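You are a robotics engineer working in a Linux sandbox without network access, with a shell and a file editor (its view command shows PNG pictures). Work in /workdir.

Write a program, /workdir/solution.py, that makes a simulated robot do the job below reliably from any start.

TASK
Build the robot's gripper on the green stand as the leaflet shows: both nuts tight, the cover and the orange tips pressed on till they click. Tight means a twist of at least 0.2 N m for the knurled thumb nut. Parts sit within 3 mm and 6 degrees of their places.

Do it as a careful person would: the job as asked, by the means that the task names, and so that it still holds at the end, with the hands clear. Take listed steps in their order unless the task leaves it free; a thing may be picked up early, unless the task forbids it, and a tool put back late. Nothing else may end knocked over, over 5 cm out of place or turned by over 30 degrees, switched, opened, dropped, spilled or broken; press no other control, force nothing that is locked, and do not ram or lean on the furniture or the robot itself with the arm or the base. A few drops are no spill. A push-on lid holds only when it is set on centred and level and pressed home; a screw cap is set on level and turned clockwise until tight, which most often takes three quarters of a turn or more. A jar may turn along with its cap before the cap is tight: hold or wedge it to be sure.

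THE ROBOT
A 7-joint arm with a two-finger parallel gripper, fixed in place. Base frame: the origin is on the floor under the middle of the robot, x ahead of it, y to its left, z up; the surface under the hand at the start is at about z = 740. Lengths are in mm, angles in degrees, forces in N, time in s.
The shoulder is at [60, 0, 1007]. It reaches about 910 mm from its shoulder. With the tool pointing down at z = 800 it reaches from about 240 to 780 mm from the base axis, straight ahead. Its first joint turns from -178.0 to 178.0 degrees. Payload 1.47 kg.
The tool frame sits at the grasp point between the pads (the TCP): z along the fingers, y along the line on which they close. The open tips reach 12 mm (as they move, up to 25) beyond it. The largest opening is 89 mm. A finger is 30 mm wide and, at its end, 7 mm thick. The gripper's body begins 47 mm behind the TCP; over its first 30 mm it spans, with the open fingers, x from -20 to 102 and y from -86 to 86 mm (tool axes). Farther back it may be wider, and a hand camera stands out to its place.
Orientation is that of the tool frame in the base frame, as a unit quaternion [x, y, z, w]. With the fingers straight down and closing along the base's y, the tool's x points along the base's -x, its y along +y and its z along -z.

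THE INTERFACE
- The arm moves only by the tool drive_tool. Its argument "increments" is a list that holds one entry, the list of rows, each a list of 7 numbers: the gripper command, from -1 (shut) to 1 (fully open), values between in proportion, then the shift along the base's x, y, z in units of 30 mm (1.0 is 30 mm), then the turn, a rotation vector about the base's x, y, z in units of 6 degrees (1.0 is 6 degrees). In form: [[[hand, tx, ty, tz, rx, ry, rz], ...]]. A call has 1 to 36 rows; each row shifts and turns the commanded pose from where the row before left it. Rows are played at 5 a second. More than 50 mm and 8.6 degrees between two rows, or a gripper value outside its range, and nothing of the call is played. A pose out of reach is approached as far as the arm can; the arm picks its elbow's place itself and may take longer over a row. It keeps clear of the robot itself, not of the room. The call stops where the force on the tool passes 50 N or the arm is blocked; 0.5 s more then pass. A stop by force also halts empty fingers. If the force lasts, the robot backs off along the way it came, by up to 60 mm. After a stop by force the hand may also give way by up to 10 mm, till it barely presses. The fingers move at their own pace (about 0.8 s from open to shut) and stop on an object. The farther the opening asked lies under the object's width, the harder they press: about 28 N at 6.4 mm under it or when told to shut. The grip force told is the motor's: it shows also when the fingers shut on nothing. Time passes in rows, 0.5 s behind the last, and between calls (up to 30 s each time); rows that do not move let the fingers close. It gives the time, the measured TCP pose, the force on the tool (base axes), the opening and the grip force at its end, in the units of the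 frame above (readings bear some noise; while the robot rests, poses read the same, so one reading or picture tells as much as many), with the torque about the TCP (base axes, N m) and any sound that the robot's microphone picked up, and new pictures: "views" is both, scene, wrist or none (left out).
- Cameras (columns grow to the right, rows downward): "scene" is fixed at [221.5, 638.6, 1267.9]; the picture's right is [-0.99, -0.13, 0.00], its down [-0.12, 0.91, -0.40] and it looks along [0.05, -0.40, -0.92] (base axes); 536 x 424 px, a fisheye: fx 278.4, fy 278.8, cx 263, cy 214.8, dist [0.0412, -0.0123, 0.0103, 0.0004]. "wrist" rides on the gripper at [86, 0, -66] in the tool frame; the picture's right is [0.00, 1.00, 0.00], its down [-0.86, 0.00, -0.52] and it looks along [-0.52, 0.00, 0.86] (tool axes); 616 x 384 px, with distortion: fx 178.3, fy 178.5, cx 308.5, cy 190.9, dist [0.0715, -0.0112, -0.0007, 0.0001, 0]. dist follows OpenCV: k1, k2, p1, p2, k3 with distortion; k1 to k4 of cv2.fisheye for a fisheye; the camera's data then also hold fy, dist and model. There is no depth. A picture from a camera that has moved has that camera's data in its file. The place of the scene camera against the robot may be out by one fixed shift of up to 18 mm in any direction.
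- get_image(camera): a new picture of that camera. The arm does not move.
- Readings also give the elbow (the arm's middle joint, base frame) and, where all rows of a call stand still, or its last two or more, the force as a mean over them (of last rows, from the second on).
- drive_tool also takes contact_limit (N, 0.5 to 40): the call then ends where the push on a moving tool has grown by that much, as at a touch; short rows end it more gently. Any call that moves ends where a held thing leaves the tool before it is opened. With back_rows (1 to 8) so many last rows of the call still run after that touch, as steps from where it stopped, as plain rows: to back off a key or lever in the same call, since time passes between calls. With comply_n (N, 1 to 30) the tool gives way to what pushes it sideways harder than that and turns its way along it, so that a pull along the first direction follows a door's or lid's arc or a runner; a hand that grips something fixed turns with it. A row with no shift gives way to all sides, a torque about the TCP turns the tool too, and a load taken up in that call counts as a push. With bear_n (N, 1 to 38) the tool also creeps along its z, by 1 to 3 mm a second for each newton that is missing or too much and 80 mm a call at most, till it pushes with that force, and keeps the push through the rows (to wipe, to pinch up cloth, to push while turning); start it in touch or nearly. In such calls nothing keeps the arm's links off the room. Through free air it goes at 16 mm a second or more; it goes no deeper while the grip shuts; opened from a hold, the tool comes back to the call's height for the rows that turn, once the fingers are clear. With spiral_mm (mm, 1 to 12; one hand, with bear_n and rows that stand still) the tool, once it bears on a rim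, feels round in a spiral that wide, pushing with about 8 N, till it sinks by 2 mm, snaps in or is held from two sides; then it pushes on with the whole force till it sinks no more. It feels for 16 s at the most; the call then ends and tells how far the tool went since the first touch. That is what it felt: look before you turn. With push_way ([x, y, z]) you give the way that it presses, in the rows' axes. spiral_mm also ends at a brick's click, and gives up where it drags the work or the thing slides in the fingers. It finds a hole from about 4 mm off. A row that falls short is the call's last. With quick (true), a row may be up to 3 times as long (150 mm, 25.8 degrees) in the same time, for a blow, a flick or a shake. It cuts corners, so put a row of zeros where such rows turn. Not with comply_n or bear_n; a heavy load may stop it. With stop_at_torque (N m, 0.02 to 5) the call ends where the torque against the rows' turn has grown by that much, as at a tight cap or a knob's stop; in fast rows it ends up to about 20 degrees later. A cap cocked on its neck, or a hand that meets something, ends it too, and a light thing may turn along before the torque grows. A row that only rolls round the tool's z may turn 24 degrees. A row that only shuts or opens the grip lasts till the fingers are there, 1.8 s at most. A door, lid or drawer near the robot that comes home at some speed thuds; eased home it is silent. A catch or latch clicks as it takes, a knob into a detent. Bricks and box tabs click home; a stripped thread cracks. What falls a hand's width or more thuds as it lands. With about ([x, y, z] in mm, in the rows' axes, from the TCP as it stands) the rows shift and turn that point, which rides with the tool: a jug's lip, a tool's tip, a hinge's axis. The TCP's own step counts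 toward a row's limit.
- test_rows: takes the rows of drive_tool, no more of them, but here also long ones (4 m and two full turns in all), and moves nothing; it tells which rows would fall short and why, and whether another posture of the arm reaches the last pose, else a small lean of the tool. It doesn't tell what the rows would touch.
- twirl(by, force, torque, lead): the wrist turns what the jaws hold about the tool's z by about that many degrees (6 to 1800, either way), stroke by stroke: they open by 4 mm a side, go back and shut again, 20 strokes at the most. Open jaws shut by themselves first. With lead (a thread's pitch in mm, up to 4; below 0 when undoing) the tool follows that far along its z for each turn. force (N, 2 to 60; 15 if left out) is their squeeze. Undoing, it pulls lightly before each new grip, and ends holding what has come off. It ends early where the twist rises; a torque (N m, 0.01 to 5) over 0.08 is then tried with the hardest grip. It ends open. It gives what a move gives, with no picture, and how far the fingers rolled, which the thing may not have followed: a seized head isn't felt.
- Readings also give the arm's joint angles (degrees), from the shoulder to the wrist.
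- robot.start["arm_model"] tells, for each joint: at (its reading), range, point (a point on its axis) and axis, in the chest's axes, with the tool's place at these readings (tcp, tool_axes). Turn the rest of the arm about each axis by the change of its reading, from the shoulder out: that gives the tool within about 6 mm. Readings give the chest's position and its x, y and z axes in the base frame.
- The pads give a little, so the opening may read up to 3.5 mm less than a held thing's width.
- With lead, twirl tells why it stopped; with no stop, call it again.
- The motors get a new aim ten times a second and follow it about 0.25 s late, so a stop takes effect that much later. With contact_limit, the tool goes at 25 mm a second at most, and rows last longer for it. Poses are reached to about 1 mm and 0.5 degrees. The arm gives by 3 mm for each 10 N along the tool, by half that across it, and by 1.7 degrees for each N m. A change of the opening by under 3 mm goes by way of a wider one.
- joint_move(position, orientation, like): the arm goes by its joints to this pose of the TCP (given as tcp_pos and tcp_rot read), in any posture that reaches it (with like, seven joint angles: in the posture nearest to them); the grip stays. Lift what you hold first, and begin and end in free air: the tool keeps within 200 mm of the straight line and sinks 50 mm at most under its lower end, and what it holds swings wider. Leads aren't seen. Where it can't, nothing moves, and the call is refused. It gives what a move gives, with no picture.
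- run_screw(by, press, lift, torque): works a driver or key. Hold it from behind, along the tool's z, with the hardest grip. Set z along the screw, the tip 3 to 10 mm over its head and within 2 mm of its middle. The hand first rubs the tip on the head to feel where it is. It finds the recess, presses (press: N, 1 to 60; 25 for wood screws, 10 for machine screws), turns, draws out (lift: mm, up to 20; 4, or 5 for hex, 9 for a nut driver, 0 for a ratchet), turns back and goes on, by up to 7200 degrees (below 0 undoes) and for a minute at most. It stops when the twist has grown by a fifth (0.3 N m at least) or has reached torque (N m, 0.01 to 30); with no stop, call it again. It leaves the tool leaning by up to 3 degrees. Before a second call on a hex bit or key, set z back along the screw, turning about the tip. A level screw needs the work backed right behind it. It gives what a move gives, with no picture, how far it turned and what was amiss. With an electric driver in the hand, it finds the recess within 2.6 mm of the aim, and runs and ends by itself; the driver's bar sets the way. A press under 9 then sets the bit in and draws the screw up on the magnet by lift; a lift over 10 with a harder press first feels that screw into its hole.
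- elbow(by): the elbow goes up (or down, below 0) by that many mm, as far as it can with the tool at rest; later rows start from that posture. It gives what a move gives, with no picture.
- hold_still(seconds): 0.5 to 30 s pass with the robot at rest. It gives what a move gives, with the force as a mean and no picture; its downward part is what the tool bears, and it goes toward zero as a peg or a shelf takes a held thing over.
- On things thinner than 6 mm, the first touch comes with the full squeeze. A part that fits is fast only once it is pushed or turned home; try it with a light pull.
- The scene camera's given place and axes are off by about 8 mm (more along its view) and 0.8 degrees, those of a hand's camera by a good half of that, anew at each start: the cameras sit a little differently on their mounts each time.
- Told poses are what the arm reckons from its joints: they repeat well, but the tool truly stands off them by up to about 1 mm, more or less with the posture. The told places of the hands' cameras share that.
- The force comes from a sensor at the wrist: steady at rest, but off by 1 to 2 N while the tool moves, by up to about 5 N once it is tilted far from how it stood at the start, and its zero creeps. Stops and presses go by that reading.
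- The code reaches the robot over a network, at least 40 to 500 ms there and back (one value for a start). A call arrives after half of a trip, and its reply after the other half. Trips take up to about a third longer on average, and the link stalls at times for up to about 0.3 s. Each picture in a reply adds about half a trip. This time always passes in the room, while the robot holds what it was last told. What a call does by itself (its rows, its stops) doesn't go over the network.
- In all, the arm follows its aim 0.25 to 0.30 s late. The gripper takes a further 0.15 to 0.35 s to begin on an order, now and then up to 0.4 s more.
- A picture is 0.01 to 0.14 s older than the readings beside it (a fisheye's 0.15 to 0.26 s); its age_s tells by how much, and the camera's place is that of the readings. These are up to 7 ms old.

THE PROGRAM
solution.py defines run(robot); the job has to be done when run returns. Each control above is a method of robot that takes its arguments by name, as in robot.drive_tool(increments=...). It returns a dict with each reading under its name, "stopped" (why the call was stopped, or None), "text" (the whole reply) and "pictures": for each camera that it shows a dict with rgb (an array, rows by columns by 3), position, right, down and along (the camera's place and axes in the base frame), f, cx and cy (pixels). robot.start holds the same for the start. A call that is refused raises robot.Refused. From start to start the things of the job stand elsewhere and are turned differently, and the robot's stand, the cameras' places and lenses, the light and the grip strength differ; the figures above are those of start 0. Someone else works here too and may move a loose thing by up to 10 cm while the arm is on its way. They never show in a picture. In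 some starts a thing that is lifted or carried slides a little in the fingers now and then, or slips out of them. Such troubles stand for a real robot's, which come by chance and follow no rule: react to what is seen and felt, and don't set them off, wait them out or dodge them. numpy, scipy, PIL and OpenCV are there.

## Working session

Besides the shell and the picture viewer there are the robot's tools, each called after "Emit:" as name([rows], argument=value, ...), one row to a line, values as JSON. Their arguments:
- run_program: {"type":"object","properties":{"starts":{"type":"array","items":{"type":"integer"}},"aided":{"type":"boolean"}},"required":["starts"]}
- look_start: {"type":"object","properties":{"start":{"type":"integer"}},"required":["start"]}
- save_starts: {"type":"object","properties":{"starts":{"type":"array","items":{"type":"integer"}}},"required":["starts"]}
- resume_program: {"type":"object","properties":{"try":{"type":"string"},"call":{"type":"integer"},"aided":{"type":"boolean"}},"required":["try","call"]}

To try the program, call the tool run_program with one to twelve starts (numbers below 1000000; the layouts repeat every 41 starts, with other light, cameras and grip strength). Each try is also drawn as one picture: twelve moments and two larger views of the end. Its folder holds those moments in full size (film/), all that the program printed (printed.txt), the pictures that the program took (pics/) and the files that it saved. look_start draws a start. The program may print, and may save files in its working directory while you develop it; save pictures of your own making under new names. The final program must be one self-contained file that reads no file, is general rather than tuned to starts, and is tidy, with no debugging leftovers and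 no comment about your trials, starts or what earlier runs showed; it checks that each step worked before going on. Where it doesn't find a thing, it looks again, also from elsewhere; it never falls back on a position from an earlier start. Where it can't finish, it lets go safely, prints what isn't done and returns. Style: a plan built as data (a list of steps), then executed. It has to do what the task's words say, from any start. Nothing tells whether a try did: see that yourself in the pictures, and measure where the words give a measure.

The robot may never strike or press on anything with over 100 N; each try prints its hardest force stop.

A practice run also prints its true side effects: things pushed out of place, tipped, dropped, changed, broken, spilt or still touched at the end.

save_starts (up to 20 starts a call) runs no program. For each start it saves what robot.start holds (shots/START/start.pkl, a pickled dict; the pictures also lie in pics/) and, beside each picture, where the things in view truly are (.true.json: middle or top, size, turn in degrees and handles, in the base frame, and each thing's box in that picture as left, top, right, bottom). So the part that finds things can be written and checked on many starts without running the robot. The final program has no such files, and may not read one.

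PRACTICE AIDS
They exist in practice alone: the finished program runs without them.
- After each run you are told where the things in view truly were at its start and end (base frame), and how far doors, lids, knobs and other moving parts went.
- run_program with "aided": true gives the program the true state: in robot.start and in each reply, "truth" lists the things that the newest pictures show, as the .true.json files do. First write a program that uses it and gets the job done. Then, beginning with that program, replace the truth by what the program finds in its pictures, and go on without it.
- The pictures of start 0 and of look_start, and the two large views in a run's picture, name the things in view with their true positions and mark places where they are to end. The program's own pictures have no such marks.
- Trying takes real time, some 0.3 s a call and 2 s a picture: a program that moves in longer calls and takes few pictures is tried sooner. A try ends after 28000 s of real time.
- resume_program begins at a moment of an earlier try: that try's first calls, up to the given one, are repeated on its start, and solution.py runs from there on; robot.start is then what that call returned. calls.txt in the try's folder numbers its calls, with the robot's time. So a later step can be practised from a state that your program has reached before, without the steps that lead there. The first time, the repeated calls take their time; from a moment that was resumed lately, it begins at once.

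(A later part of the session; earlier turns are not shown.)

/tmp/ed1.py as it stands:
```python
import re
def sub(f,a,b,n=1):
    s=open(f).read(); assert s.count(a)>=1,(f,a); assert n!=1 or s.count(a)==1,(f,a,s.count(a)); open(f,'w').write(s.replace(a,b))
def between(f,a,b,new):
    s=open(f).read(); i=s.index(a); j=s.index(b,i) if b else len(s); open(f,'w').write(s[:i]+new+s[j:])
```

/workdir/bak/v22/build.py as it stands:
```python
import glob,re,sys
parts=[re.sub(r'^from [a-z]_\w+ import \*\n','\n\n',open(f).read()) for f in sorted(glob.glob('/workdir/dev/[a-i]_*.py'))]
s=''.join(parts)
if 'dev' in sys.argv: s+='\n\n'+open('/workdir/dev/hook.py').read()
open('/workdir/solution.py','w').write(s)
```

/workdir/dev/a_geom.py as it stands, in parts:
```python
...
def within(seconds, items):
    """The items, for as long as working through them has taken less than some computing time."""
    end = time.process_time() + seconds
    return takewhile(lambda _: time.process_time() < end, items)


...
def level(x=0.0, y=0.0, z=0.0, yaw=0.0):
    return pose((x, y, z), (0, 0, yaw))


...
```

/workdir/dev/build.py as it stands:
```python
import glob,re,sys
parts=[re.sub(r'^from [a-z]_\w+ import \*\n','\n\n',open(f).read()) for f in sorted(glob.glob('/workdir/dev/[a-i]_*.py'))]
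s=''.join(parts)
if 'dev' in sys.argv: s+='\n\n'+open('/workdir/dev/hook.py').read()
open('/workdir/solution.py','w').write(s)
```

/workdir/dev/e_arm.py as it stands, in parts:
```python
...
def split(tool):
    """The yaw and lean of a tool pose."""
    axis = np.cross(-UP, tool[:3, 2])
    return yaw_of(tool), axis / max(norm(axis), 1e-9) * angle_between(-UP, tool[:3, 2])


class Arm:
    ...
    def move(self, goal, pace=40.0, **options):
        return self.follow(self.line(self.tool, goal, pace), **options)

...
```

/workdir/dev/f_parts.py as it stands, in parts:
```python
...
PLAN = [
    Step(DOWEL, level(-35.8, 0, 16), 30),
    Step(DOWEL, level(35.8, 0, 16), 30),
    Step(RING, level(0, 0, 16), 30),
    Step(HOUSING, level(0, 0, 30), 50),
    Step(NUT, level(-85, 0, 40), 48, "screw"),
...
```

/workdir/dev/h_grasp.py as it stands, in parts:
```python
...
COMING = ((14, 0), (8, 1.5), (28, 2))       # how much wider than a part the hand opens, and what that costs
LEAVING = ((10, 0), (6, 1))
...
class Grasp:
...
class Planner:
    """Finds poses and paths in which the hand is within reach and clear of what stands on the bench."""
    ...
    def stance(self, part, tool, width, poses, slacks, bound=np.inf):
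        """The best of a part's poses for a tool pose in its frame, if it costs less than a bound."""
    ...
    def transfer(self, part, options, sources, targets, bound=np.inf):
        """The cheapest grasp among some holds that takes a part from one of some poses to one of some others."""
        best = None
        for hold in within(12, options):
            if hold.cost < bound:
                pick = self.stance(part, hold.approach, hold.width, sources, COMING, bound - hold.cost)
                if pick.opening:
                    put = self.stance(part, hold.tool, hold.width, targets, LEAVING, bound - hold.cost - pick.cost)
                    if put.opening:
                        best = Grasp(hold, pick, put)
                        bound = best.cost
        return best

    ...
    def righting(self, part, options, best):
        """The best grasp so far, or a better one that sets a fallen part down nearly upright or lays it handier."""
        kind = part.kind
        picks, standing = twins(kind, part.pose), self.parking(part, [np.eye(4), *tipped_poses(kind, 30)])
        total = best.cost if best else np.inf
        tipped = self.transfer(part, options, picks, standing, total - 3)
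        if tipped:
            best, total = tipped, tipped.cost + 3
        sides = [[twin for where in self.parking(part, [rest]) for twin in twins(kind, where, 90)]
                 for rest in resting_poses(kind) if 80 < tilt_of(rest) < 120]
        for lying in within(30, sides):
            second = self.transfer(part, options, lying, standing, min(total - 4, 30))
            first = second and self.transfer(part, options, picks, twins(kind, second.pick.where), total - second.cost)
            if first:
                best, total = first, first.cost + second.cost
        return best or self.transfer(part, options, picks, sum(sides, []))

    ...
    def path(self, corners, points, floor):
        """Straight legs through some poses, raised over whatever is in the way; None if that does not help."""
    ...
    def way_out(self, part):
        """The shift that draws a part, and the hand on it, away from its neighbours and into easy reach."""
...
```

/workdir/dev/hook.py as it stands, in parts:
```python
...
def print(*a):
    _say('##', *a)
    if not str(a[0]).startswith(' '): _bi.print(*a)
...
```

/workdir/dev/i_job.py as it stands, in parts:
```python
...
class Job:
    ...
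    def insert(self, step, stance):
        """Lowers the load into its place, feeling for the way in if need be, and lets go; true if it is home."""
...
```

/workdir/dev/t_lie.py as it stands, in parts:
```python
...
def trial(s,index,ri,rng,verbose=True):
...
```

```bash
cd /workdir/dev; cat > /tmp/t6.py <<'EOF'
import sys; sys.path.insert(0,'/workdir/dev')
from t_lie import *
log=[]
def transfer(self, part, options, sources, targets, bound=np.inf):
    best=None; t=time.process_time(); first=last=None
    for hold in within(40,options):
        if hold.cost < bound:
            pick = self.stance(part, hold.approach, hold.width, sources, COMING, bound - hold.cost)
            if pick.opening:
                put = self.stance(part, hold.tool, hold.width, targets, LEAVING, bound - hold.cost - pick.cost)
                if put.opening:
                    best = Grasp(hold, pick, put); bound = best.cost; last=time.process_time()-t; first=first or last
    log.append((part.kind.name,round(time.process_time()-t,1),first and round(first,1),last and round(last,1)))
    return best
Planner.transfer=transfer
rng=np.random.default_rng(1)
for case in sys.argv[1:]:
    index,ri=map(int,case.split(':')); log.clear(); res=[trial(s,index,ri,rng,False) for s in range(0,40,10)]; res=[r for r in res if r]
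    print('==',PLAN[index].kind.name,ri,sum(r[0] for r in res),'of',len(res),'max %.0fs'%max(r[2] for r in res),'longest',max(l[1] for l in log),'first',max(l[2] or 0 for l in log),'last',max(l[3] or 0 for l in log),flush=True)
EOF
(OMP_NUM_THREADS=1 timeout 500 python /tmp/t6.py 0:1 2:1 4:1 4:2 6:1 12:1 12:2 12:3 9:0 > /tmp/o1.txt 2>&1 &  OMP_NUM_THREADS=1 timeout 500 python /tmp/t6.py 10:1 10:2 10:3 7:1 7:2 7:3 > /tmp/o2.txt 2>&1; wait); cat /tmp/o1.txt /tmp/o2.txt
```

```text
== dowel pin 1 4 of 4 max 3s longest 2.9 first 1.9 last 1.9
== centring ring 1 4 of 4 max 7s longest 6.5 first 4.4 last 4.4
== thumb nut 1 4 of 4 max 21s longest 9.1 first 7.2 last 7.2
== thumb nut 2 4 of 4 max 10s longest 4.9 first 2.1 last 3.0
== pinion 1 4 of 4 max 17s longest 10.7 first 1.7 last 1.7
== orange tip 1 4 of 4 max 9s longest 6.8 first 0.3 last 0.5
== orange tip 2 4 of 4 max 7s longest 1.3 first 1.2 last 1.2
== orange tip 3 4 of 4 max 13s longest 3.8 first 0.3 last 0.5
20 cover 0 cl10 r518 NONE 1s
30 cover 0 cl4 r381 NONE 2s
== cover 0 2 of 4 max 2s longest 0.4 first 0 last 0.1
== finger 1 4 of 4 max 4s longest 1.4 first 0.2 last 0.2
== finger 2 4 of 4 max 5s longest 0.6 first 0.1 last 0.1
== finger 3 4 of 4 max 7s longest 0.8 first 0.7 last 0.7
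== jaw 1 4 of 4 max 27s longest 8.1 first 1.8 last 3.0
== jaw 2 4 of 4 max 8s longest 2.7 first 1.5 last 1.5
20 jaw 3 cl1 r403 NONE 20s
== jaw 3 3 of 4 max 21s longest 7.6 first 1.8 last 2.9
```

```bash
cd /workdir/dev; sed -i 's/within(12, options)/within(25, options)/; s/within(30, sides)/within(60, sides)/' h_grasp.py; cat > ../solution.py <<'EOF'
def run(robot):
    def go(rows, **k):
        try:
            r = robot.drive_tool(increments=[rows], **k)
            print(k, r["tcp_pos"], r["tcp_rot"], r["wrist_force"], r["stopped"], r["time"])
        except robot.Refused as e:
            print("refused", k, e)
    go([[-1, 0, 0, 0, 0, 0, 0]])
    go([[-1, 0.1, 0, 0, 0, 0, 0]] * 3, bear_n=6, push_way=[0, 0, -1], comply_n=10)
    go([[-1, 0.1, 0, 0, 0, 0, 0]] * 3, bear_n=6, push_way=[0, 0, -1], contact_limit=12)
EOF
```

```text
(no output)
```

Emit:
run_program(starts=[1], aided=true)

```text
start 1: the program ran to its end; ended at 4 s after 3 calls; force stops 0; side effects: none; picture: runs/024_start1/film.png
truly, at the start (base frame, mm): brass centring ring middle [1.0, 561.0, 754.0], turned -55.0 degrees; steel dowel pin middle [118.0, 669.0, 762.0], turned 63.0 degrees; steel dowel pin middle [161.0, 647.0, 762.0], turned 63.0 degrees; black gripper housing middle [166.0, 480.0, 764.0], turned -127.0 degrees; brass pinion middle [391.0, 460.0, 747.0], turned 164.0 degrees; toothed steel jaw middle [255.0, 637.0, 762.0], turned 32.0 degrees; aluminium gripper finger middle [519.0, 372.0, 771.0], turned -97.0 degrees; toothed steel jaw middle [397.0, 186.0, 762.0], turned -143.0 degrees; aluminium gripper finger middle [435.0, 94.0, 771.0], turned 95.0 degrees; blue gripper cover middle [510.0, 210.0, 756.0], turned -48.0 degrees; knurled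 thumb nut middle [245.0, 746.0, 758.0], turned -18.0 degrees; orange grip tip middle [358.0, 538.0, 751.0], turned 85.0 degrees; knurled thumb nut middle [84.0, 623.0, 758.0], turned 115.0 degrees; orange grip tip middle [440.0, 422.0, 751.0], turned -169.0 degrees; gripper leaflet middle [505.0, 602.0, 873.0], turned -45.0 degrees; dowel block middle [140.0, 658.0, 748.0], turned -27.0 degrees
truly, at the end (base frame, mm): brass centring ring middle [1.0, 561.0, 754.0], turned -55.0 degrees; steel dowel pin middle [118.0, 669.0, 762.0], turned 63.0 degrees; steel dowel pin middle [161.0, 647.0, 762.0], turned 63.0 degrees; black gripper housing middle [166.0, 480.0, 764.0], turned -127.0 degrees; brass pinion middle [391.0, 460.0, 747.0], turned 164.0 degrees; toothed steel jaw middle [255.0, 637.0, 762.0], turned 32.0 degrees; aluminium gripper finger middle [519.0, 372.0, 771.0], turned -97.0 degrees; toothed steel jaw middle [397.0, 186.0, 762.0], turned -143.0 degrees; aluminium gripper finger middle [435.0, 94.0, 771.0], turned 95.0 degrees; blue gripper cover middle [510.0, 210.0, 756.0], turned -48.0 degrees; knurled thumb nut middle [245.0, 746.0, 758.0], turned -18.0 degrees; orange grip tip middle [358.0, 538.0, 751.0], turned 85.0 degrees; knurled thumb nut middle [84.0, 623.0, 758.0], turned 115.0 degrees; orange grip tip middle [440.0, 422.0, 751.0], turned -169.0 degrees; gripper leaflet middle [505.0, 602.0, 873.0], turned -45.0 degrees; dowel block middle [140.0, 658.0, 748.0], turned -27.0 degrees
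{} [259.2, 414.1, 1101.8] [0.0, 1.0, 0.0, 0.001] [0.1, 0.0, 0.0] None 1.6
{'bear_n': 6, 'push_way': [0, 0, -1], 'comply_n': 10} [268.2, 414.2, 1093.6] [0.0, 1.0, 0.0, 0.001] [-0.2, 0.1, -0.2] None 2.8
{'bear_n': 6, 'push_way': [0, 0, -1], 'contact_limit': 12} [277.1, 413.7, 1085.5] [0.0, 1.0, 0.0, 0.001] [-0.2, 0.2, 0.0] None 4.0
```

```bash
cd /workdir/dev; sed -i 's/push_way=\[0, 0, -1\], comply_n=10)/push_way=[0, 0, -1], contact_limit=12)/' i_job.py; grep -n "contact_limit=12" i_job.py; python - <<'EOF'
exec(open('/tmp/ed1.py').read())
sub('i_job.py','''                arm.move(level(*self.planner.way_out(part)) @ arm.tool, 3, bear_n=6, push_way=[0, 0, -1], contact_limit=12)''',
'''                goal = level(*self.planner.way_out(part)) @ arm.tool
                arm.move(goal, 3, bear_n=6, push_way=[0, 0, -1], contact_limit=12)''')
EOF
python build.py dev; awk 'length>120' [a-i]_*.py; python -c "import sys; sys.path.insert(0,'/workdir'); import ast; ast.parse(open('/workdir/solution.py').read())"; grep -c FORCED ../solution.py; df -h /workdir | tail -1
```

```text
220:                arm.move(level(*self.planner.way_out(part)) @ arm.tool, 3, bear_n=6, push_way=[0, 0, -1], contact_limit=12)
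269:        free = self.arm.move(raised(self.arm.tool, 10), 5, contact_limit=12)
0
/dev/vda        252G   13G   69G  16% /
```

Emit:
run_program(starts=[169,170,171,172,173,174,175,176,177,178,179,180])

```text
start 169: the program ran to its end; ended at 1153 s after 437 calls; force stops 0; side effects: none; picture: runs/025_start169/film.png
truly, at the start (base frame, mm): brass centring ring middle [286.0, 537.0, 754.0], turned 109.0 degrees; steel dowel pin middle [151.0, 557.0, 762.0], turned 26.0 degrees; steel dowel pin middle [172.0, 514.0, 762.0], turned 26.0 degrees; black gripper housing middle [100.0, 422.0, 764.0], turned -23.0 degrees; brass pinion middle [475.0, 284.0, 747.0], turned 109.0 degrees; toothed steel jaw middle [238.0, 297.0, 762.0], turned -70.0 degrees; aluminium gripper finger middle [426.0, 219.0, 771.0], turned 54.0 degrees; toothed steel jaw middle [360.0, 274.0, 762.0], turned 100.0 degrees; aluminium gripper finger middle [651.0, 203.0, 771.0], turned -42.0 degrees; blue gripper cover middle [527.0, 207.0, 756.0], turned -45.0 degrees; knurled thumb nut middle [241.0, 422.0, 758.0], turned -6.0 degrees; orange grip tip middle [518.0, 344.0, 751.0], turned 97.0 degrees; knurled thumb nut middle [205.0, 710.0, 758.0], turned -77.0 degrees; orange grip tip middle [461.0, 58.0, 751.0], turned 108.0 degrees; gripper leaflet middle [572.0, 511.0, 873.0], turned -48.0 degrees; dowel block middle [162.0, 535.0, 748.0], turned -64.0 degrees
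truly, at the end (base frame, mm): black gripper housing middle [368.0, 395.0, 793.0], turned -45.0 degrees; aluminium gripper finger middle [343.0, 421.0, 852.0], turned -45.0 degrees; aluminium gripper finger middle [393.0, 370.0, 852.0], turned 134.0 degrees; blue gripper cover middle [368.0, 395.0, 814.0], turned 135.0 degrees; knurled thumb nut middle [308.0, 455.0, 798.0], turned 61.0 degrees; orange grip tip middle [347.0, 417.0, 880.0], turned 135.0 degrees; knurled thumb nut middle [428.0, 334.0, 798.0], turned 176.0 degrees; orange grip tip middle [389.0, 374.0, 880.0], turned -45.0 degrees; dowel block middle [161.0, 535.0, 748.0], turned -64.0 degrees; cover rest middle [527.0, 207.0, 746.0], turned -45.0 degrees; gripper leaflet middle [572.0, 511.0, 873.0], turned -48.0 degrees
The gripper is built.

start 170: the program ran to its end; ended at 1498 s after 686 calls; force stops 0; side effects: none; picture: runs/025_start170/film.png
truly, at the start (base frame, mm): brass centring ring middle [277.0, 589.0, 754.0], turned 81.0 degrees; steel dowel pin middle [180.0, 691.0, 762.0], turned 29.0 degrees; steel dowel pin middle [204.0, 649.0, 762.0], turned 29.0 degrees; black gripper housing middle [104.0, 491.0, 764.0], turned -72.0 degrees; brass pinion middle [329.0, 393.0, 747.0], turned 86.0 degrees; toothed steel jaw middle [526.0, 439.0, 762.0], turned -47.0 degrees; aluminium gripper finger middle [601.0, 384.0, 771.0], turned 109.0 degrees; toothed steel jaw middle [283.0, 330.0, 762.0], turned 154.0 degrees; aluminium gripper finger middle [464.0, 102.0, 771.0], turned 123.0 degrees; blue gripper cover middle [481.0, 233.0, 756.0], turned -75.0 degrees; knurled thumb nut middle [321.0, 756.0, 758.0], turned -28.0 degrees; orange grip tip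 middle [629.0, 285.0, 751.0], turned 79.0 degrees; knurled thumb nut middle [378.0, 779.0, 758.0], turned -71.0 degrees; orange grip tip middle [586.0, 315.0, 751.0], turned 36.0 degrees; dowel block middle [192.0, 670.0, 748.0], turned -61.0 degrees
truly, at the end (base frame, mm): black gripper housing middle [404.0, 430.0, 793.0], turned -45.0 degrees; aluminium gripper finger middle [378.0, 456.0, 852.0], turned -45.0 degrees; aluminium gripper finger middle [428.0, 406.0, 852.0], turned 134.0 degrees; blue gripper cover middle [404.0, 430.0, 814.0], turned -45.0 degrees; knurled thumb nut middle [463.0, 370.0, 798.0], turned 6.0 degrees; orange grip tip middle [424.0, 410.0, 880.0], turned 135.0 degrees; knurled thumb nut middle [343.0, 490.0, 798.0], turned 11.0 degrees; orange grip tip middle [382.0, 452.0, 880.0], turned 135.0 degrees; cover rest middle [481.0, 233.0, 746.0], turned -75.0 degrees; gripper leaflet middle [575.0, 602.0, 873.0], turned -45.0 degrees; dowel block middle [192.0, 670.0, 748.0], turned -61.0 degrees
Setback: the thumb nut slipped out of the fingers.
Setback: the thumb nut slipped out of the fingers.
Setback: the finger is not where it was.
The gripper is built.

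start 171: the program ran to its end; ended at 1000 s after 407 calls; force stops 0; side effects: none; picture: runs/025_start171/film.png
truly, at the start (base frame, mm): brass centring ring middle [141.0, 390.0, 754.0], turned 74.0 degrees; steel dowel pin middle [118.0, 645.0, 762.0], turned 27.0 degrees; steel dowel pin middle [140.0, 602.0, 762.0], turned 27.0 degrees; black gripper housing middle [73.0, 529.0, 764.0], turned -60.0 degrees; brass pinion middle [290.0, 589.0, 747.0], turned -19.0 degrees; toothed steel jaw middle [250.0, 415.0, 762.0], turned -58.0 degrees; aluminium gripper finger middle [623.0, 278.0, 771.0], turned -62.0 degrees; toothed steel jaw middle [316.0, 269.0, 762.0], turned -68.0 degrees; aluminium gripper finger middle [458.0, 151.0, 771.0], turned -171.0 degrees; blue gripper cover middle [541.0, 356.0, 756.0], turned -42.0 degrees; knurled thumb nut middle [227.0, 582.0, 758.0], turned 46.0 degrees; orange grip tip middle [518.0, 203.0, 751.0], turned -34.0 degrees; knurled thumb nut middle [227.0, 677.0, 758.0], turned -42.0 degrees; orange grip tip middle [530.0, 144.0, 751.0], turned -172.0 degrees; dowel block middle [129.0, 624.0, 748.0], turned -63.0 degrees
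truly, at the end (base frame, mm): black gripper housing middle [368.0, 465.0, 793.0], turned -45.0 degrees; aluminium gripper finger middle [343.0, 491.0, 852.0], turned -45.0 degrees; aluminium gripper finger middle [393.0, 440.0, 852.0], turned 135.0 degrees; blue gripper cover middle [368.0, 465.0, 814.0], turned 135.0 degrees; knurled thumb nut middle [308.0, 525.0, 798.0], turned 102.0 degrees; orange grip tip middle [347.0, 487.0, 880.0], turned 135.0 degrees; knurled thumb nut middle [428.0, 405.0, 798.0], turned 13.0 degrees; orange grip tip middle [389.0, 444.0, 880.0], turned -46.0 degrees; cover rest middle [541.0, 356.0, 746.0], turned -42.0 degrees; gripper leaflet middle [526.0, 614.0, 873.0], turned -44.0 degrees; dowel block middle [131.0, 623.0, 748.0], turned -62.0 degrees
The gripper is built.

start 172: the program ran to its end; ended at 1114 s after 454 calls; force stops 0; side effects: none; picture: runs/025_start172/film.png
truly, at the start (base frame, mm): brass centring ring middle [704.0, 201.0, 754.0], turned -120.0 degrees; steel dowel pin middle [604.0, 351.0, 762.0], turned -1.0 degrees; steel dowel pin middle [604.0, 303.0, 762.0], turned -1.0 degrees; black gripper housing middle [468.0, 326.0, 764.0], turned -101.0 degrees; brass pinion middle [600.0, 208.0, 747.0], turned -134.0 degrees; toothed steel jaw middle [552.0, 4.0, 762.0], turned 163.0 degrees; aluminium gripper finger middle [697.0, -143.0, 771.0], turned -171.0 degrees; toothed steel jaw middle [448.0, -300.0, 762.0], turned -55.0 degrees; aluminium gripper finger middle [443.0, 94.0, 771.0], turned -122.0 degrees; blue gripper cover middle [487.0, -105.0, 756.0], turned -112.0 degrees; knurled thumb nut middle [542.0, 188.0, 758.0], turned -84.0 degrees; orange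 grip tip middle [581.0, -68.0, 751.0], turned -105.0 degrees; knurled thumb nut middle [706.0, 391.0, 758.0], turned 57.0 degrees; orange grip tip middle [480.0, -215.0, 751.0], turned 3.0 degrees; cover rest middle [487.0, -105.0, 746.0], turned -112.0 degrees; dowel block middle [604.0, 327.0, 748.0], turned -91.0 degrees
truly, at the end (base frame, mm): black gripper housing middle [639.0, 69.0, 793.0], turned -90.0 degrees; aluminium gripper finger middle [640.0, 34.0, 852.0], turned 90.0 degrees; aluminium gripper finger middle [640.0, 106.0, 852.0], turned -90.0 degrees; blue gripper cover middle [639.0, 69.0, 814.0], turned -90.0 degrees; knurled thumb nut middle [639.0, 154.0, 798.0], turned -14.0 degrees; orange grip tip middle [640.0, 100.0, 881.0], turned 90.0 degrees; knurled thumb nut middle [639.0, -16.0, 798.0], turned -39.0 degrees; orange grip tip middle [640.0, 40.0, 880.0], turned 90.0 degrees; cover rest middle [487.0, -105.0, 746.0], turned -112.0 degrees; dowel block middle [604.0, 327.0, 748.0], turned -91.0 degrees; gripper leaflet middle [883.0, 181.0, 873.0], turned -89.0 degrees
Setback: the thumb nut slipped out of the fingers.
The gripper is built.

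start 173: the program ran to its end; ended at 1185 s after 440 calls; force stops 0; side effects: none; picture: runs/025_start173/film.png
truly, at the start (base frame, mm): brass centring ring middle [277.0, 708.0, 754.0], turned -127.0 degrees; steel dowel pin middle [318.0, 580.0, 762.0], turned 49.0 degrees; steel dowel pin middle [354.0, 549.0, 762.0], turned 49.0 degrees; black gripper housing middle [163.0, 490.0, 764.0], turned -52.0 degrees; brass pinion middle [291.0, 423.0, 747.0], turned -79.0 degrees; toothed steel jaw middle [361.0, 318.0, 762.0], turned 16.0 degrees; aluminium gripper finger middle [529.0, 214.0, 771.0], turned -106.0 degrees; toothed steel jaw middle [589.0, 315.0, 762.0], turned -132.0 degrees; aluminium gripper finger middle [434.0, 159.0, 771.0], turned 21.0 degrees; blue gripper cover middle [636.0, 216.0, 756.0], turned -48.0 degrees; knurled thumb nut middle [248.0, 318.0, 758.0], turned -2.0 degrees; orange grip tip middle [600.0, 45.0, 751.0], turned 156.0 degrees; knurled thumb nut middle [297.0, 794.0, 758.0], turned 73.0 degrees; orange grip tip middle [529.0, 411.0, 751.0], turned -51.0 degrees; dowel block middle [336.0, 564.0, 748.0], turned -41.0 degrees
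truly, at the end (base frame, mm): black gripper housing middle [439.0, 395.0, 793.0], turned -45.0 degrees; aluminium gripper finger middle [413.0, 422.0, 852.0], turned -45.0 degrees; aluminium gripper finger middle [464.0, 369.0, 852.0], turned 135.0 degrees; blue gripper cover middle [439.0, 395.0, 814.0], turned 135.0 degrees; knurled thumb nut middle [378.0, 455.0, 798.0], turned 68.0 degrees; orange grip tip middle [460.0, 374.0, 880.0], turned 135.0 degrees; knurled thumb nut middle [499.0, 334.0, 798.0], turned -39.0 degrees; orange grip tip middle [417.0, 418.0, 880.0], turned -45.0 degrees; dowel block middle [336.0, 564.0, 748.0], turned -41.0 degrees; cover rest middle [636.0, 215.0, 746.0], turned -48.0 degrees; gripper leaflet middle [596.0, 580.0, 873.0], turned -45.0 degrees
The gripper is built.

start 174: the program ran to its end; ended at 1056 s after 479 calls; force stops 0; side effects: none; picture: runs/025_start174/film.png
truly, at the start (base frame, mm): brass centring ring middle [440.0, 567.0, 754.0], turned -166.0 degrees; steel dowel pin middle [244.0, 604.0, 762.0], turned 18.0 degrees; steel dowel pin middle [258.0, 558.0, 762.0], turned 18.0 degrees; black gripper housing middle [198.0, 481.0, 764.0], turned 139.0 degrees; brass pinion middle [590.0, 300.0, 747.0], turned -108.0 degrees; toothed steel jaw middle [369.0, 371.0, 762.0], turned -120.0 degrees; aluminium gripper finger middle [639.0, 405.0, 771.0], turned 37.0 degrees; toothed steel jaw middle [415.0, 259.0, 762.0], turned -40.0 degrees; aluminium gripper finger middle [535.0, 512.0, 771.0], turned 115.0 degrees; blue gripper cover middle [666.0, 206.0, 756.0], turned -47.0 degrees; knurled thumb nut middle [349.0, 503.0, 758.0], turned -101.0 degrees; orange grip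 tip middle [709.0, 116.0, 751.0], turned -37.0 degrees; knurled thumb nut middle [377.0, 661.0, 758.0], turned 67.0 degrees; orange grip tip middle [489.0, 290.0, 751.0], turned 64.0 degrees; dowel block middle [251.0, 581.0, 748.0], turned -72.0 degrees
truly, at the end (base frame, mm): black gripper housing middle [474.0, 430.0, 793.0], turned 135.0 degrees; aluminium gripper finger middle [499.0, 405.0, 852.0], turned 135.0 degrees; aluminium gripper finger middle [449.0, 456.0, 852.0], turned -45.0 degrees; blue gripper cover middle [474.0, 430.0, 814.0], turned 135.0 degrees; knurled thumb nut middle [414.0, 490.0, 798.0], turned -33.0 degrees; orange grip tip middle [495.0, 409.0, 880.0], turned 135.0 degrees; knurled thumb nut middle [534.0, 370.0, 798.0], turned -11.0 degrees; orange grip tip middle [453.0, 452.0, 881.0], turned 135.0 degrees; dowel block middle [251.0, 581.0, 748.0], turned -72.0 degrees; gripper leaflet middle [637.0, 601.0, 873.0], turned -43.0 degrees; cover rest middle [666.0, 206.0, 746.0], turned -47.0 degrees
Setback: the pinion is not between the fingers as it should be.
The gripper is built.

start 175: the program ran to its end; ended at 1081 s after 451 calls; force stops 0; side effects: none; picture: runs/025_start175/film.png
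truly, at the start (base frame, mm): brass centring ring middle [435.0, 514.0, 754.0], turned -126.0 degrees; steel dowel pin middle [117.0, 654.0, 762.0], turned 54.0 degrees; steel dowel pin middle [156.0, 626.0, 762.0], turned 54.0 degrees; black gripper housing middle [244.0, 400.0, 764.0], turned 120.0 degrees; brass pinion middle [302.0, 680.0, 747.0], turned -32.0 degrees; toothed steel jaw middle [329.0, 619.0, 762.0], turned 58.0 degrees; aluminium gripper finger middle [477.0, 173.0, 771.0], turned 120.0 degrees; toothed steel jaw middle [557.0, 392.0, 762.0], turned -115.0 degrees; aluminium gripper finger middle [487.0, 78.0, 771.0], turned -40.0 degrees; blue gripper cover middle [497.0, 270.0, 756.0], turned -68.0 degrees; knurled thumb nut middle [235.0, 596.0, 758.0], turned 87.0 degrees; orange grip tip middle [625.0, 283.0, 751.0], turned -110.0 degrees; orange grip tip middle [415.0, 202.0, 751.0], turned 178.0 degrees; cover rest middle [497.0, 270.0, 746.0], turned -68.0 degrees
truly, at the end (base frame, mm): black gripper housing middle [368.0, 466.0, 793.0], turned 135.0 degrees; aluminium gripper finger middle [343.0, 492.0, 852.0], turned -46.0 degrees; aluminium gripper finger middle [393.0, 441.0, 852.0], turned 134.0 degrees; blue gripper cover middle [368.0, 466.0, 814.0], turned -46.0 degrees; knurled thumb nut middle [308.0, 525.0, 798.0], turned 140.0 degrees; orange grip tip middle [389.0, 445.0, 880.0], turned -45.0 degrees; knurled thumb nut middle [428.0, 405.0, 798.0], turned -148.0 degrees; orange grip tip middle [347.0, 488.0, 880.0], turned -45.0 degrees; cover rest middle [497.0, 270.0, 746.0], turned -68.0 degrees; dowel block middle [137.0, 640.0, 748.0], turned -36.0 degrees; gripper leaflet middle [516.0, 652.0, 873.0],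 turned -45.0 degrees
Setback: the thumb nut is not where it was.
The gripper is built.

start 176: the program ran to its end; ended at 974 s after 422 calls; force stops 0; side effects: none; picture: runs/025_start176/film.png
truly, at the start (base frame, mm): brass centring ring middle [168.0, 331.0, 754.0], turned 2.0 degrees; black gripper housing middle [88.0, 467.0, 764.0], turned -54.0 degrees; brass pinion middle [25.0, 427.0, 747.0], turned -86.0 degrees; toothed steel jaw middle [241.0, 395.0, 762.0], turned -81.0 degrees; aluminium gripper finger middle [606.0, 133.0, 771.0], turned -61.0 degrees; toothed steel jaw middle [282.0, 263.0, 762.0], turned -20.0 degrees; aluminium gripper finger middle [385.0, 201.0, 771.0], turned 44.0 degrees; blue gripper cover middle [608.0, 224.0, 756.0], turned -46.0 degrees; knurled thumb nut middle [284.0, 534.0, 758.0], turned -68.0 degrees; orange grip tip middle [367.0, 500.0, 751.0], turned 99.0 degrees; knurled thumb nut middle [282.0, 685.0, 758.0], turned 94.0 degrees; orange grip tip middle [412.0, 121.0, 751.0], turned -157.0 degrees; cover rest middle [608.0, 224.0, 746.0], turned -46.0 degrees; bare collet chuck middle [665.0, 55.0, 789.0], turned -52.0 degrees; green marker ring middle [608.0, -58.0, 747.0], turned 45.0 degrees
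truly, at the end (base frame, mm): black gripper housing middle [368.0, 394.0, 793.0], turned -45.0 degrees; aluminium gripper finger middle [394.0, 369.0, 852.0], turned 135.0 degrees; aluminium gripper finger middle [343.0, 420.0, 852.0], turned -45.0 degrees; blue gripper cover middle [368.0, 394.0, 814.0], turned 135.0 degrees; knurled thumb nut middle [308.0, 455.0, 798.0], turned 0.0 degrees; orange grip tip middle [347.0, 416.0, 880.0], turned 135.0 degrees; knurled thumb nut middle [428.0, 334.0, 798.0], turned 0.0 degrees; orange grip tip middle [389.0, 373.0, 880.0], turned -45.0 degrees; gripper leaflet middle [564.0, 547.0, 873.0], turned -45.0 degrees; dowel block middle [214.0, 621.0, 748.0], turned -20.0 degrees; cover rest middle [608.0, 224.0, 746.0], turned -46.0 degrees
The gripper is built.

start 177: the program ran to its end; ended at 940 s after 414 calls; force stops 0; side effects: none; picture: runs/025_start177/film.png
truly, at the start (base frame, mm): brass centring ring middle [446.0, 472.0, 754.0], turned 66.0 degrees; steel dowel pin middle [86.0, 729.0, 762.0], turned 69.0 degrees; steel dowel pin middle [130.0, 712.0, 762.0], turned 69.0 degrees; black gripper housing middle [9.0, 558.0, 764.0], turned -58.0 degrees; brass pinion middle [132.0, 368.0, 747.0], turned 25.0 degrees; toothed steel jaw middle [300.0, 302.0, 762.0], turned -112.0 degrees; aluminium gripper finger middle [509.0, 390.0, 771.0], turned 146.0 degrees; toothed steel jaw middle [154.0, 441.0, 762.0], turned -138.0 degrees; aluminium gripper finger middle [424.0, 162.0, 771.0], turned -140.0 degrees; blue gripper cover middle [454.0, 312.0, 756.0], turned -42.0 degrees; knurled thumb nut middle [250.0, 599.0, 758.0], turned -139.0 degrees; orange grip tip middle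 [538.0, 316.0, 751.0], turned 77.0 degrees; knurled thumb nut middle [183.0, 646.0, 758.0], turned 6.0 degrees; orange grip tip middle [354.0, 187.0, 751.0], turned 178.0 degrees; cover rest middle [454.0, 312.0, 746.0], turned -42.0 degrees; gripper leaflet middle [469.0, 637.0, 873.0], turned -45.0 degrees
truly, at the end (base frame, mm): black gripper housing middle [297.0, 466.0, 793.0], turned -45.0 degrees; aluminium gripper finger middle [272.0, 493.0, 852.0], turned -45.0 degrees; aluminium gripper finger middle [323.0, 441.0, 852.0], turned 135.0 degrees; blue gripper cover middle [297.0, 466.0, 814.0], turned 135.0 degrees; knurled thumb nut middle [237.0, 525.0, 798.0], turned -109.0 degrees; orange grip tip middle [319.0, 445.0, 880.0], turned 135.0 degrees; knurled thumb nut middle [357.0, 405.0, 798.0], turned 64.0 degrees; orange grip tip middle [276.0, 488.0, 880.0], turned -44.0 degrees; cover rest middle [454.0, 312.0, 746.0], turned -42.0 degrees; gripper leaflet middle [469.0, 637.0, 873.0], turned -45.0 degrees; dowel block middle [108.0, 720.0, 748.0], turned -21.0 degrees
Setback: the thumb nut is not between the fingers as it should be.
The gripper is built.

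start 178: the program ran to its end; ended at 1149 s after 428 calls; force stops 0; side effects: none; picture: runs/025_start178/film.png
truly, at the start (base frame, mm): brass centring ring middle [265.0, 333.0, 754.0], turned -11.0 degrees; steel dowel pin middle [79.0, 561.0, 762.0], turned 35.0 degrees; steel dowel pin middle [107.0, 522.0, 762.0], turned 35.0 degrees; black gripper housing middle [216.0, 497.0, 764.0], turned -138.0 degrees; brass pinion middle [339.0, 400.0, 747.0], turned 112.0 degrees; toothed steel jaw middle [239.0, 417.0, 762.0], turned 46.0 degrees; aluminium gripper finger middle [422.0, 309.0, 771.0], turned 38.0 degrees; toothed steel jaw middle [448.0, 508.0, 762.0], turned 41.0 degrees; aluminium gripper finger middle [434.0, 155.0, 771.0], turned 52.0 degrees; blue gripper cover middle [544.0, 223.0, 756.0], turned -52.0 degrees; knurled thumb nut middle [325.0, 706.0, 758.0], turned -146.0 degrees; orange grip tip middle [739.0, 235.0, 751.0], turned 36.0 degrees; knurled thumb nut middle [504.0, 411.0, 758.0], turned -66.0 degrees; orange grip tip middle [382.0, 238.0, 751.0], turned -172.0 degrees; green marker ring middle [643.0, -23.0, 747.0], turned 45.0 degrees; bare collet chuck middle [700.0, 90.0, 789.0], turned -52.0 degrees
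truly, at the end (base frame, mm): black gripper housing middle [403.0, 431.0, 793.0], turned -45.0 degrees; aluminium gripper finger middle [378.0, 456.0, 852.0], turned -45.0 degrees; aluminium gripper finger middle [428.0, 406.0, 852.0], turned 135.0 degrees; blue gripper cover middle [403.0, 431.0, 814.0], turned 135.0 degrees; knurled thumb nut middle [463.0, 370.0, 798.0], turned 122.0 degrees; orange grip tip middle [424.0, 410.0, 880.0], turned 135.0 degrees; knurled thumb nut middle [343.0, 490.0, 798.0], turned 20.0 degrees; orange grip tip middle [382.0, 452.0, 880.0], turned -45.0 degrees; cover rest middle [544.0, 223.0, 746.0], turned -52.0 degrees; dowel block middle [93.0, 542.0, 748.0], turned -55.0 degrees; gripper leaflet middle [576.0, 602.0, 873.0], turned -45.0 degrees
The gripper is built.

start 179: the program ran to its end; ended at 1077 s after 470 calls; force stops 0; side effects: none; picture: runs/025_start179/film.png
truly, at the start (base frame, mm): brass centring ring middle [304.0, 625.0, 754.0], turned -131.0 degrees; steel dowel pin middle [214.0, 751.0, 762.0], turned 57.0 degrees; steel dowel pin middle [254.0, 724.0, 762.0], turned 57.0 degrees; black gripper housing middle [128.0, 563.0, 764.0], turned 134.0 degrees; brass pinion middle [351.0, 465.0, 747.0], turned -21.0 degrees; toothed steel jaw middle [516.0, 148.0, 762.0], turned 41.0 degrees; aluminium gripper finger middle [595.0, 124.0, 771.0], turned -90.0 degrees; toothed steel jaw middle [637.0, 213.0, 762.0], turned 35.0 degrees; aluminium gripper finger middle [388.0, 319.0, 771.0], turned -139.0 degrees; blue gripper cover middle [549.0, 376.0, 756.0], turned -70.0 degrees; knurled thumb nut middle [468.0, 580.0, 758.0], turned 41.0 degrees; orange grip tip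 middle [278.0, 501.0, 751.0], turned 9.0 degrees; knurled thumb nut middle [236.0, 572.0, 758.0], turned -77.0 degrees; orange grip tip middle [581.0, 253.0, 751.0], turned 17.0 degrees
truly, at the end (base frame, mm): black gripper housing middle [403.0, 501.0, 793.0], turned 135.0 degrees; aluminium gripper finger middle [428.0, 476.0, 852.0], turned 135.0 degrees; aluminium gripper finger middle [377.0, 527.0, 852.0], turned -45.0 degrees; blue gripper cover middle [403.0, 501.0, 814.0], turned -45.0 degrees; knurled thumb nut middle [463.0, 440.0, 798.0], turned 108.0 degrees; orange grip tip middle [381.0, 523.0, 880.0], turned -45.0 degrees; knurled thumb nut middle [343.0, 561.0, 798.0], turned -24.0 degrees; orange grip tip middle [424.0, 480.0, 880.0], turned 135.0 degrees; cover rest middle [549.0, 376.0, 746.0], turned -69.0 degrees; gripper leaflet middle [576.0, 673.0, 873.0], turned -45.0 degrees; dowel block middle [234.0, 737.0, 748.0], turned -33.0 degrees
Setback: the cover slipped out of the fingers.
Setback: the cover slipped out of the fingers.
The gripper is built.

start 180: the program ran to its end; ended at 1305 s after 613 calls; force stops 0; side effects: none; picture: runs/025_start180/film.png
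truly, at the start (base frame, mm): brass centring ring middle [464.0, 394.0, 754.0], turned -105.0 degrees; black gripper housing middle [34.0, 464.0, 764.0], turned -50.0 degrees; brass pinion middle [191.0, 472.0, 747.0], turned -119.0 degrees; toothed steel jaw middle [231.0, 392.0, 762.0], turned -29.0 degrees; aluminium gripper finger middle [424.0, 77.0, 771.0], turned 28.0 degrees; toothed steel jaw middle [337.0, 256.0, 762.0], turned 23.0 degrees; aluminium gripper finger middle [271.0, 333.0, 771.0], turned -135.0 degrees; blue gripper cover middle [480.0, 200.0, 756.0], turned -21.0 degrees; knurled thumb nut middle [238.0, 644.0, 758.0], turned -69.0 degrees; orange grip tip middle [447.0, 121.0, 751.0], turned -143.0 degrees; knurled thumb nut middle [305.0, 551.0, 758.0], turned -107.0 degrees; orange grip tip middle [609.0, 213.0, 751.0], turned -111.0 degrees; cover rest middle [480.0, 200.0, 746.0], turned -21.0 degrees; gripper leaflet middle [484.0, 608.0, 873.0], turned -42.0 degrees; bare collet chuck middle [629.0, 90.0, 789.0], turned -52.0 degrees
truly, at the end (base frame, mm): black gripper housing middle [333.0, 430.0, 793.0], turned -46.0 degrees; aluminium gripper finger middle [358.0, 405.0, 852.0], turned 134.0 degrees; aluminium gripper finger middle [307.0, 456.0, 852.0], turned -45.0 degrees; blue gripper cover middle [333.0, 430.0, 814.0], turned 135.0 degrees; knurled thumb nut middle [393.0, 370.0, 798.0], turned -25.0 degrees; orange grip tip middle [311.0, 452.0, 880.0], turned -45.0 degrees; knurled thumb nut middle [272.0, 490.0, 798.0], turned -36.0 degrees; orange grip tip middle [354.0, 410.0, 880.0], turned -45.0 degrees; dowel block middle [159.0, 574.0, 748.0], turned -71.0 degrees; cover rest middle [480.0, 199.0, 746.0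], turned -21.0 degrees; gripper leaflet middle [484.0, 608.0, 873.0], turned -42.0 degrees
Setback: the housing has slid in the fingers.
Setback: the pinion slipped out of the fingers.
Setback: the orange tip slipped out of the fingers.
The gripper is built.
```

```bash
cd /workdir/runs; for d in 025_*; do echo "== $d $(grep '^cpu' $d/log.txt) torque:$(grep -c 'torque asked for' $d/log.txt) snaps:$(grep -ciE 'snap|click' $d/log.txt) pops:$(grep -ci 'pop' $d/log.txt) thud:$(grep -ci 'thud' $d/log.txt) crack:$(grep -ci 'crack' $d/log.txt) traceback:$(grep -c Traceback $d/log.txt)"; done; ls 025_start169 | grep -v pkl; grep -iE "snap|click|torque asked" 025_start169/log.txt | cut -c1-260
```

```text
== 025_start169 cpu 36.283210313000005 torque:2 snaps:3 pops:0 thud:0 crack:0 traceback:0
== 025_start170 cpu 162.153098097 torque:2 snaps:3 pops:0 thud:0 crack:0 traceback:0
== 025_start171 cpu 33.511010816 torque:2 snaps:3 pops:0 thud:0 crack:0 traceback:0
== 025_start172 cpu 38.213961934000004 torque:2 snaps:3 pops:0 thud:0 crack:0 traceback:0
== 025_start173 cpu 37.863196581000004 torque:2 snaps:3 pops:0 thud:0 crack:0 traceback:0
== 025_start174 cpu 35.180300951999996 torque:2 snaps:3 pops:0 thud:0 crack:0 traceback:0
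== 025_start175 cpu 35.876611309 torque:2 snaps:3 pops:0 thud:0 crack:0 traceback:0
== 025_start176 cpu 35.215968505 torque:2 snaps:3 pops:0 thud:0 crack:0 traceback:0
== 025_start177 cpu 32.993493394 torque:2 snaps:3 pops:0 thud:0 crack:0 traceback:0
== 025_start178 cpu 37.308422246999996 torque:2 snaps:3 pops:0 thud:0 crack:0 traceback:0
== 025_start179 cpu 42.710082529 torque:2 snaps:3 pops:0 thud:0 crack:0 traceback:0
== 025_start180 cpu 56.501545014 torque:2 snaps:3 pops:0 thud:1 crack:0 traceback:0
calls.txt
film
film.png
log.txt
pics
printed.txt
solution.py
162 476.9 twirl  {'by': 1800, 'force': 15, 'torque': 0.3, 'lead': 1.25} [-84.6, 0.8, 94.5] y80.3 t0.9 F [0.5, 0.9, 0.4] w 38.9 j19,-8,32 fingers rolled: 1018.0 | strokes: 8 | stopped: the twist at the wrist rose to the torque asked for
223 735.4 twirl  {'by': 1800, 'force': 15, 'torque': 0.3, 'lead': 1.25} [85.6, 0.8, 92.9] y-93.9 t0.4 F [0.4, 0.5, 0.6] w 38.9 j-40,18,167 fingers rolled: 80.0 | strokes: 3 | stopped: the twist at the wrist rose to the torque asked for
314 911.5 drive 19 {'contact_limit': 4.0} [1.1, 0.9, 93.0] y179.8 t0.2 F [3.6, 2.4, -0.6] w 56.1 j7,-2,-81 heard: snap | stopped in row 19: the force on the tool changed by as much as was asked; the commanded pose now lies on the row's line, as far along as th
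387 1058.7 drive 12 {'bear_n': 15} [-29.6, 1.6, 169.9] y180.0 t0.1 F [-0.8, -4.1, 15.3] w 30.0 j27,-6,-74 heard: snap
419 1122.7 drive 12 {'bear_n': 15} [29.0, 0.8, 170.4] y-179.9 t0.4 F [-2.1, -2.2, 14.7] w 30.0 j25,-5,-82 heard: snap
```

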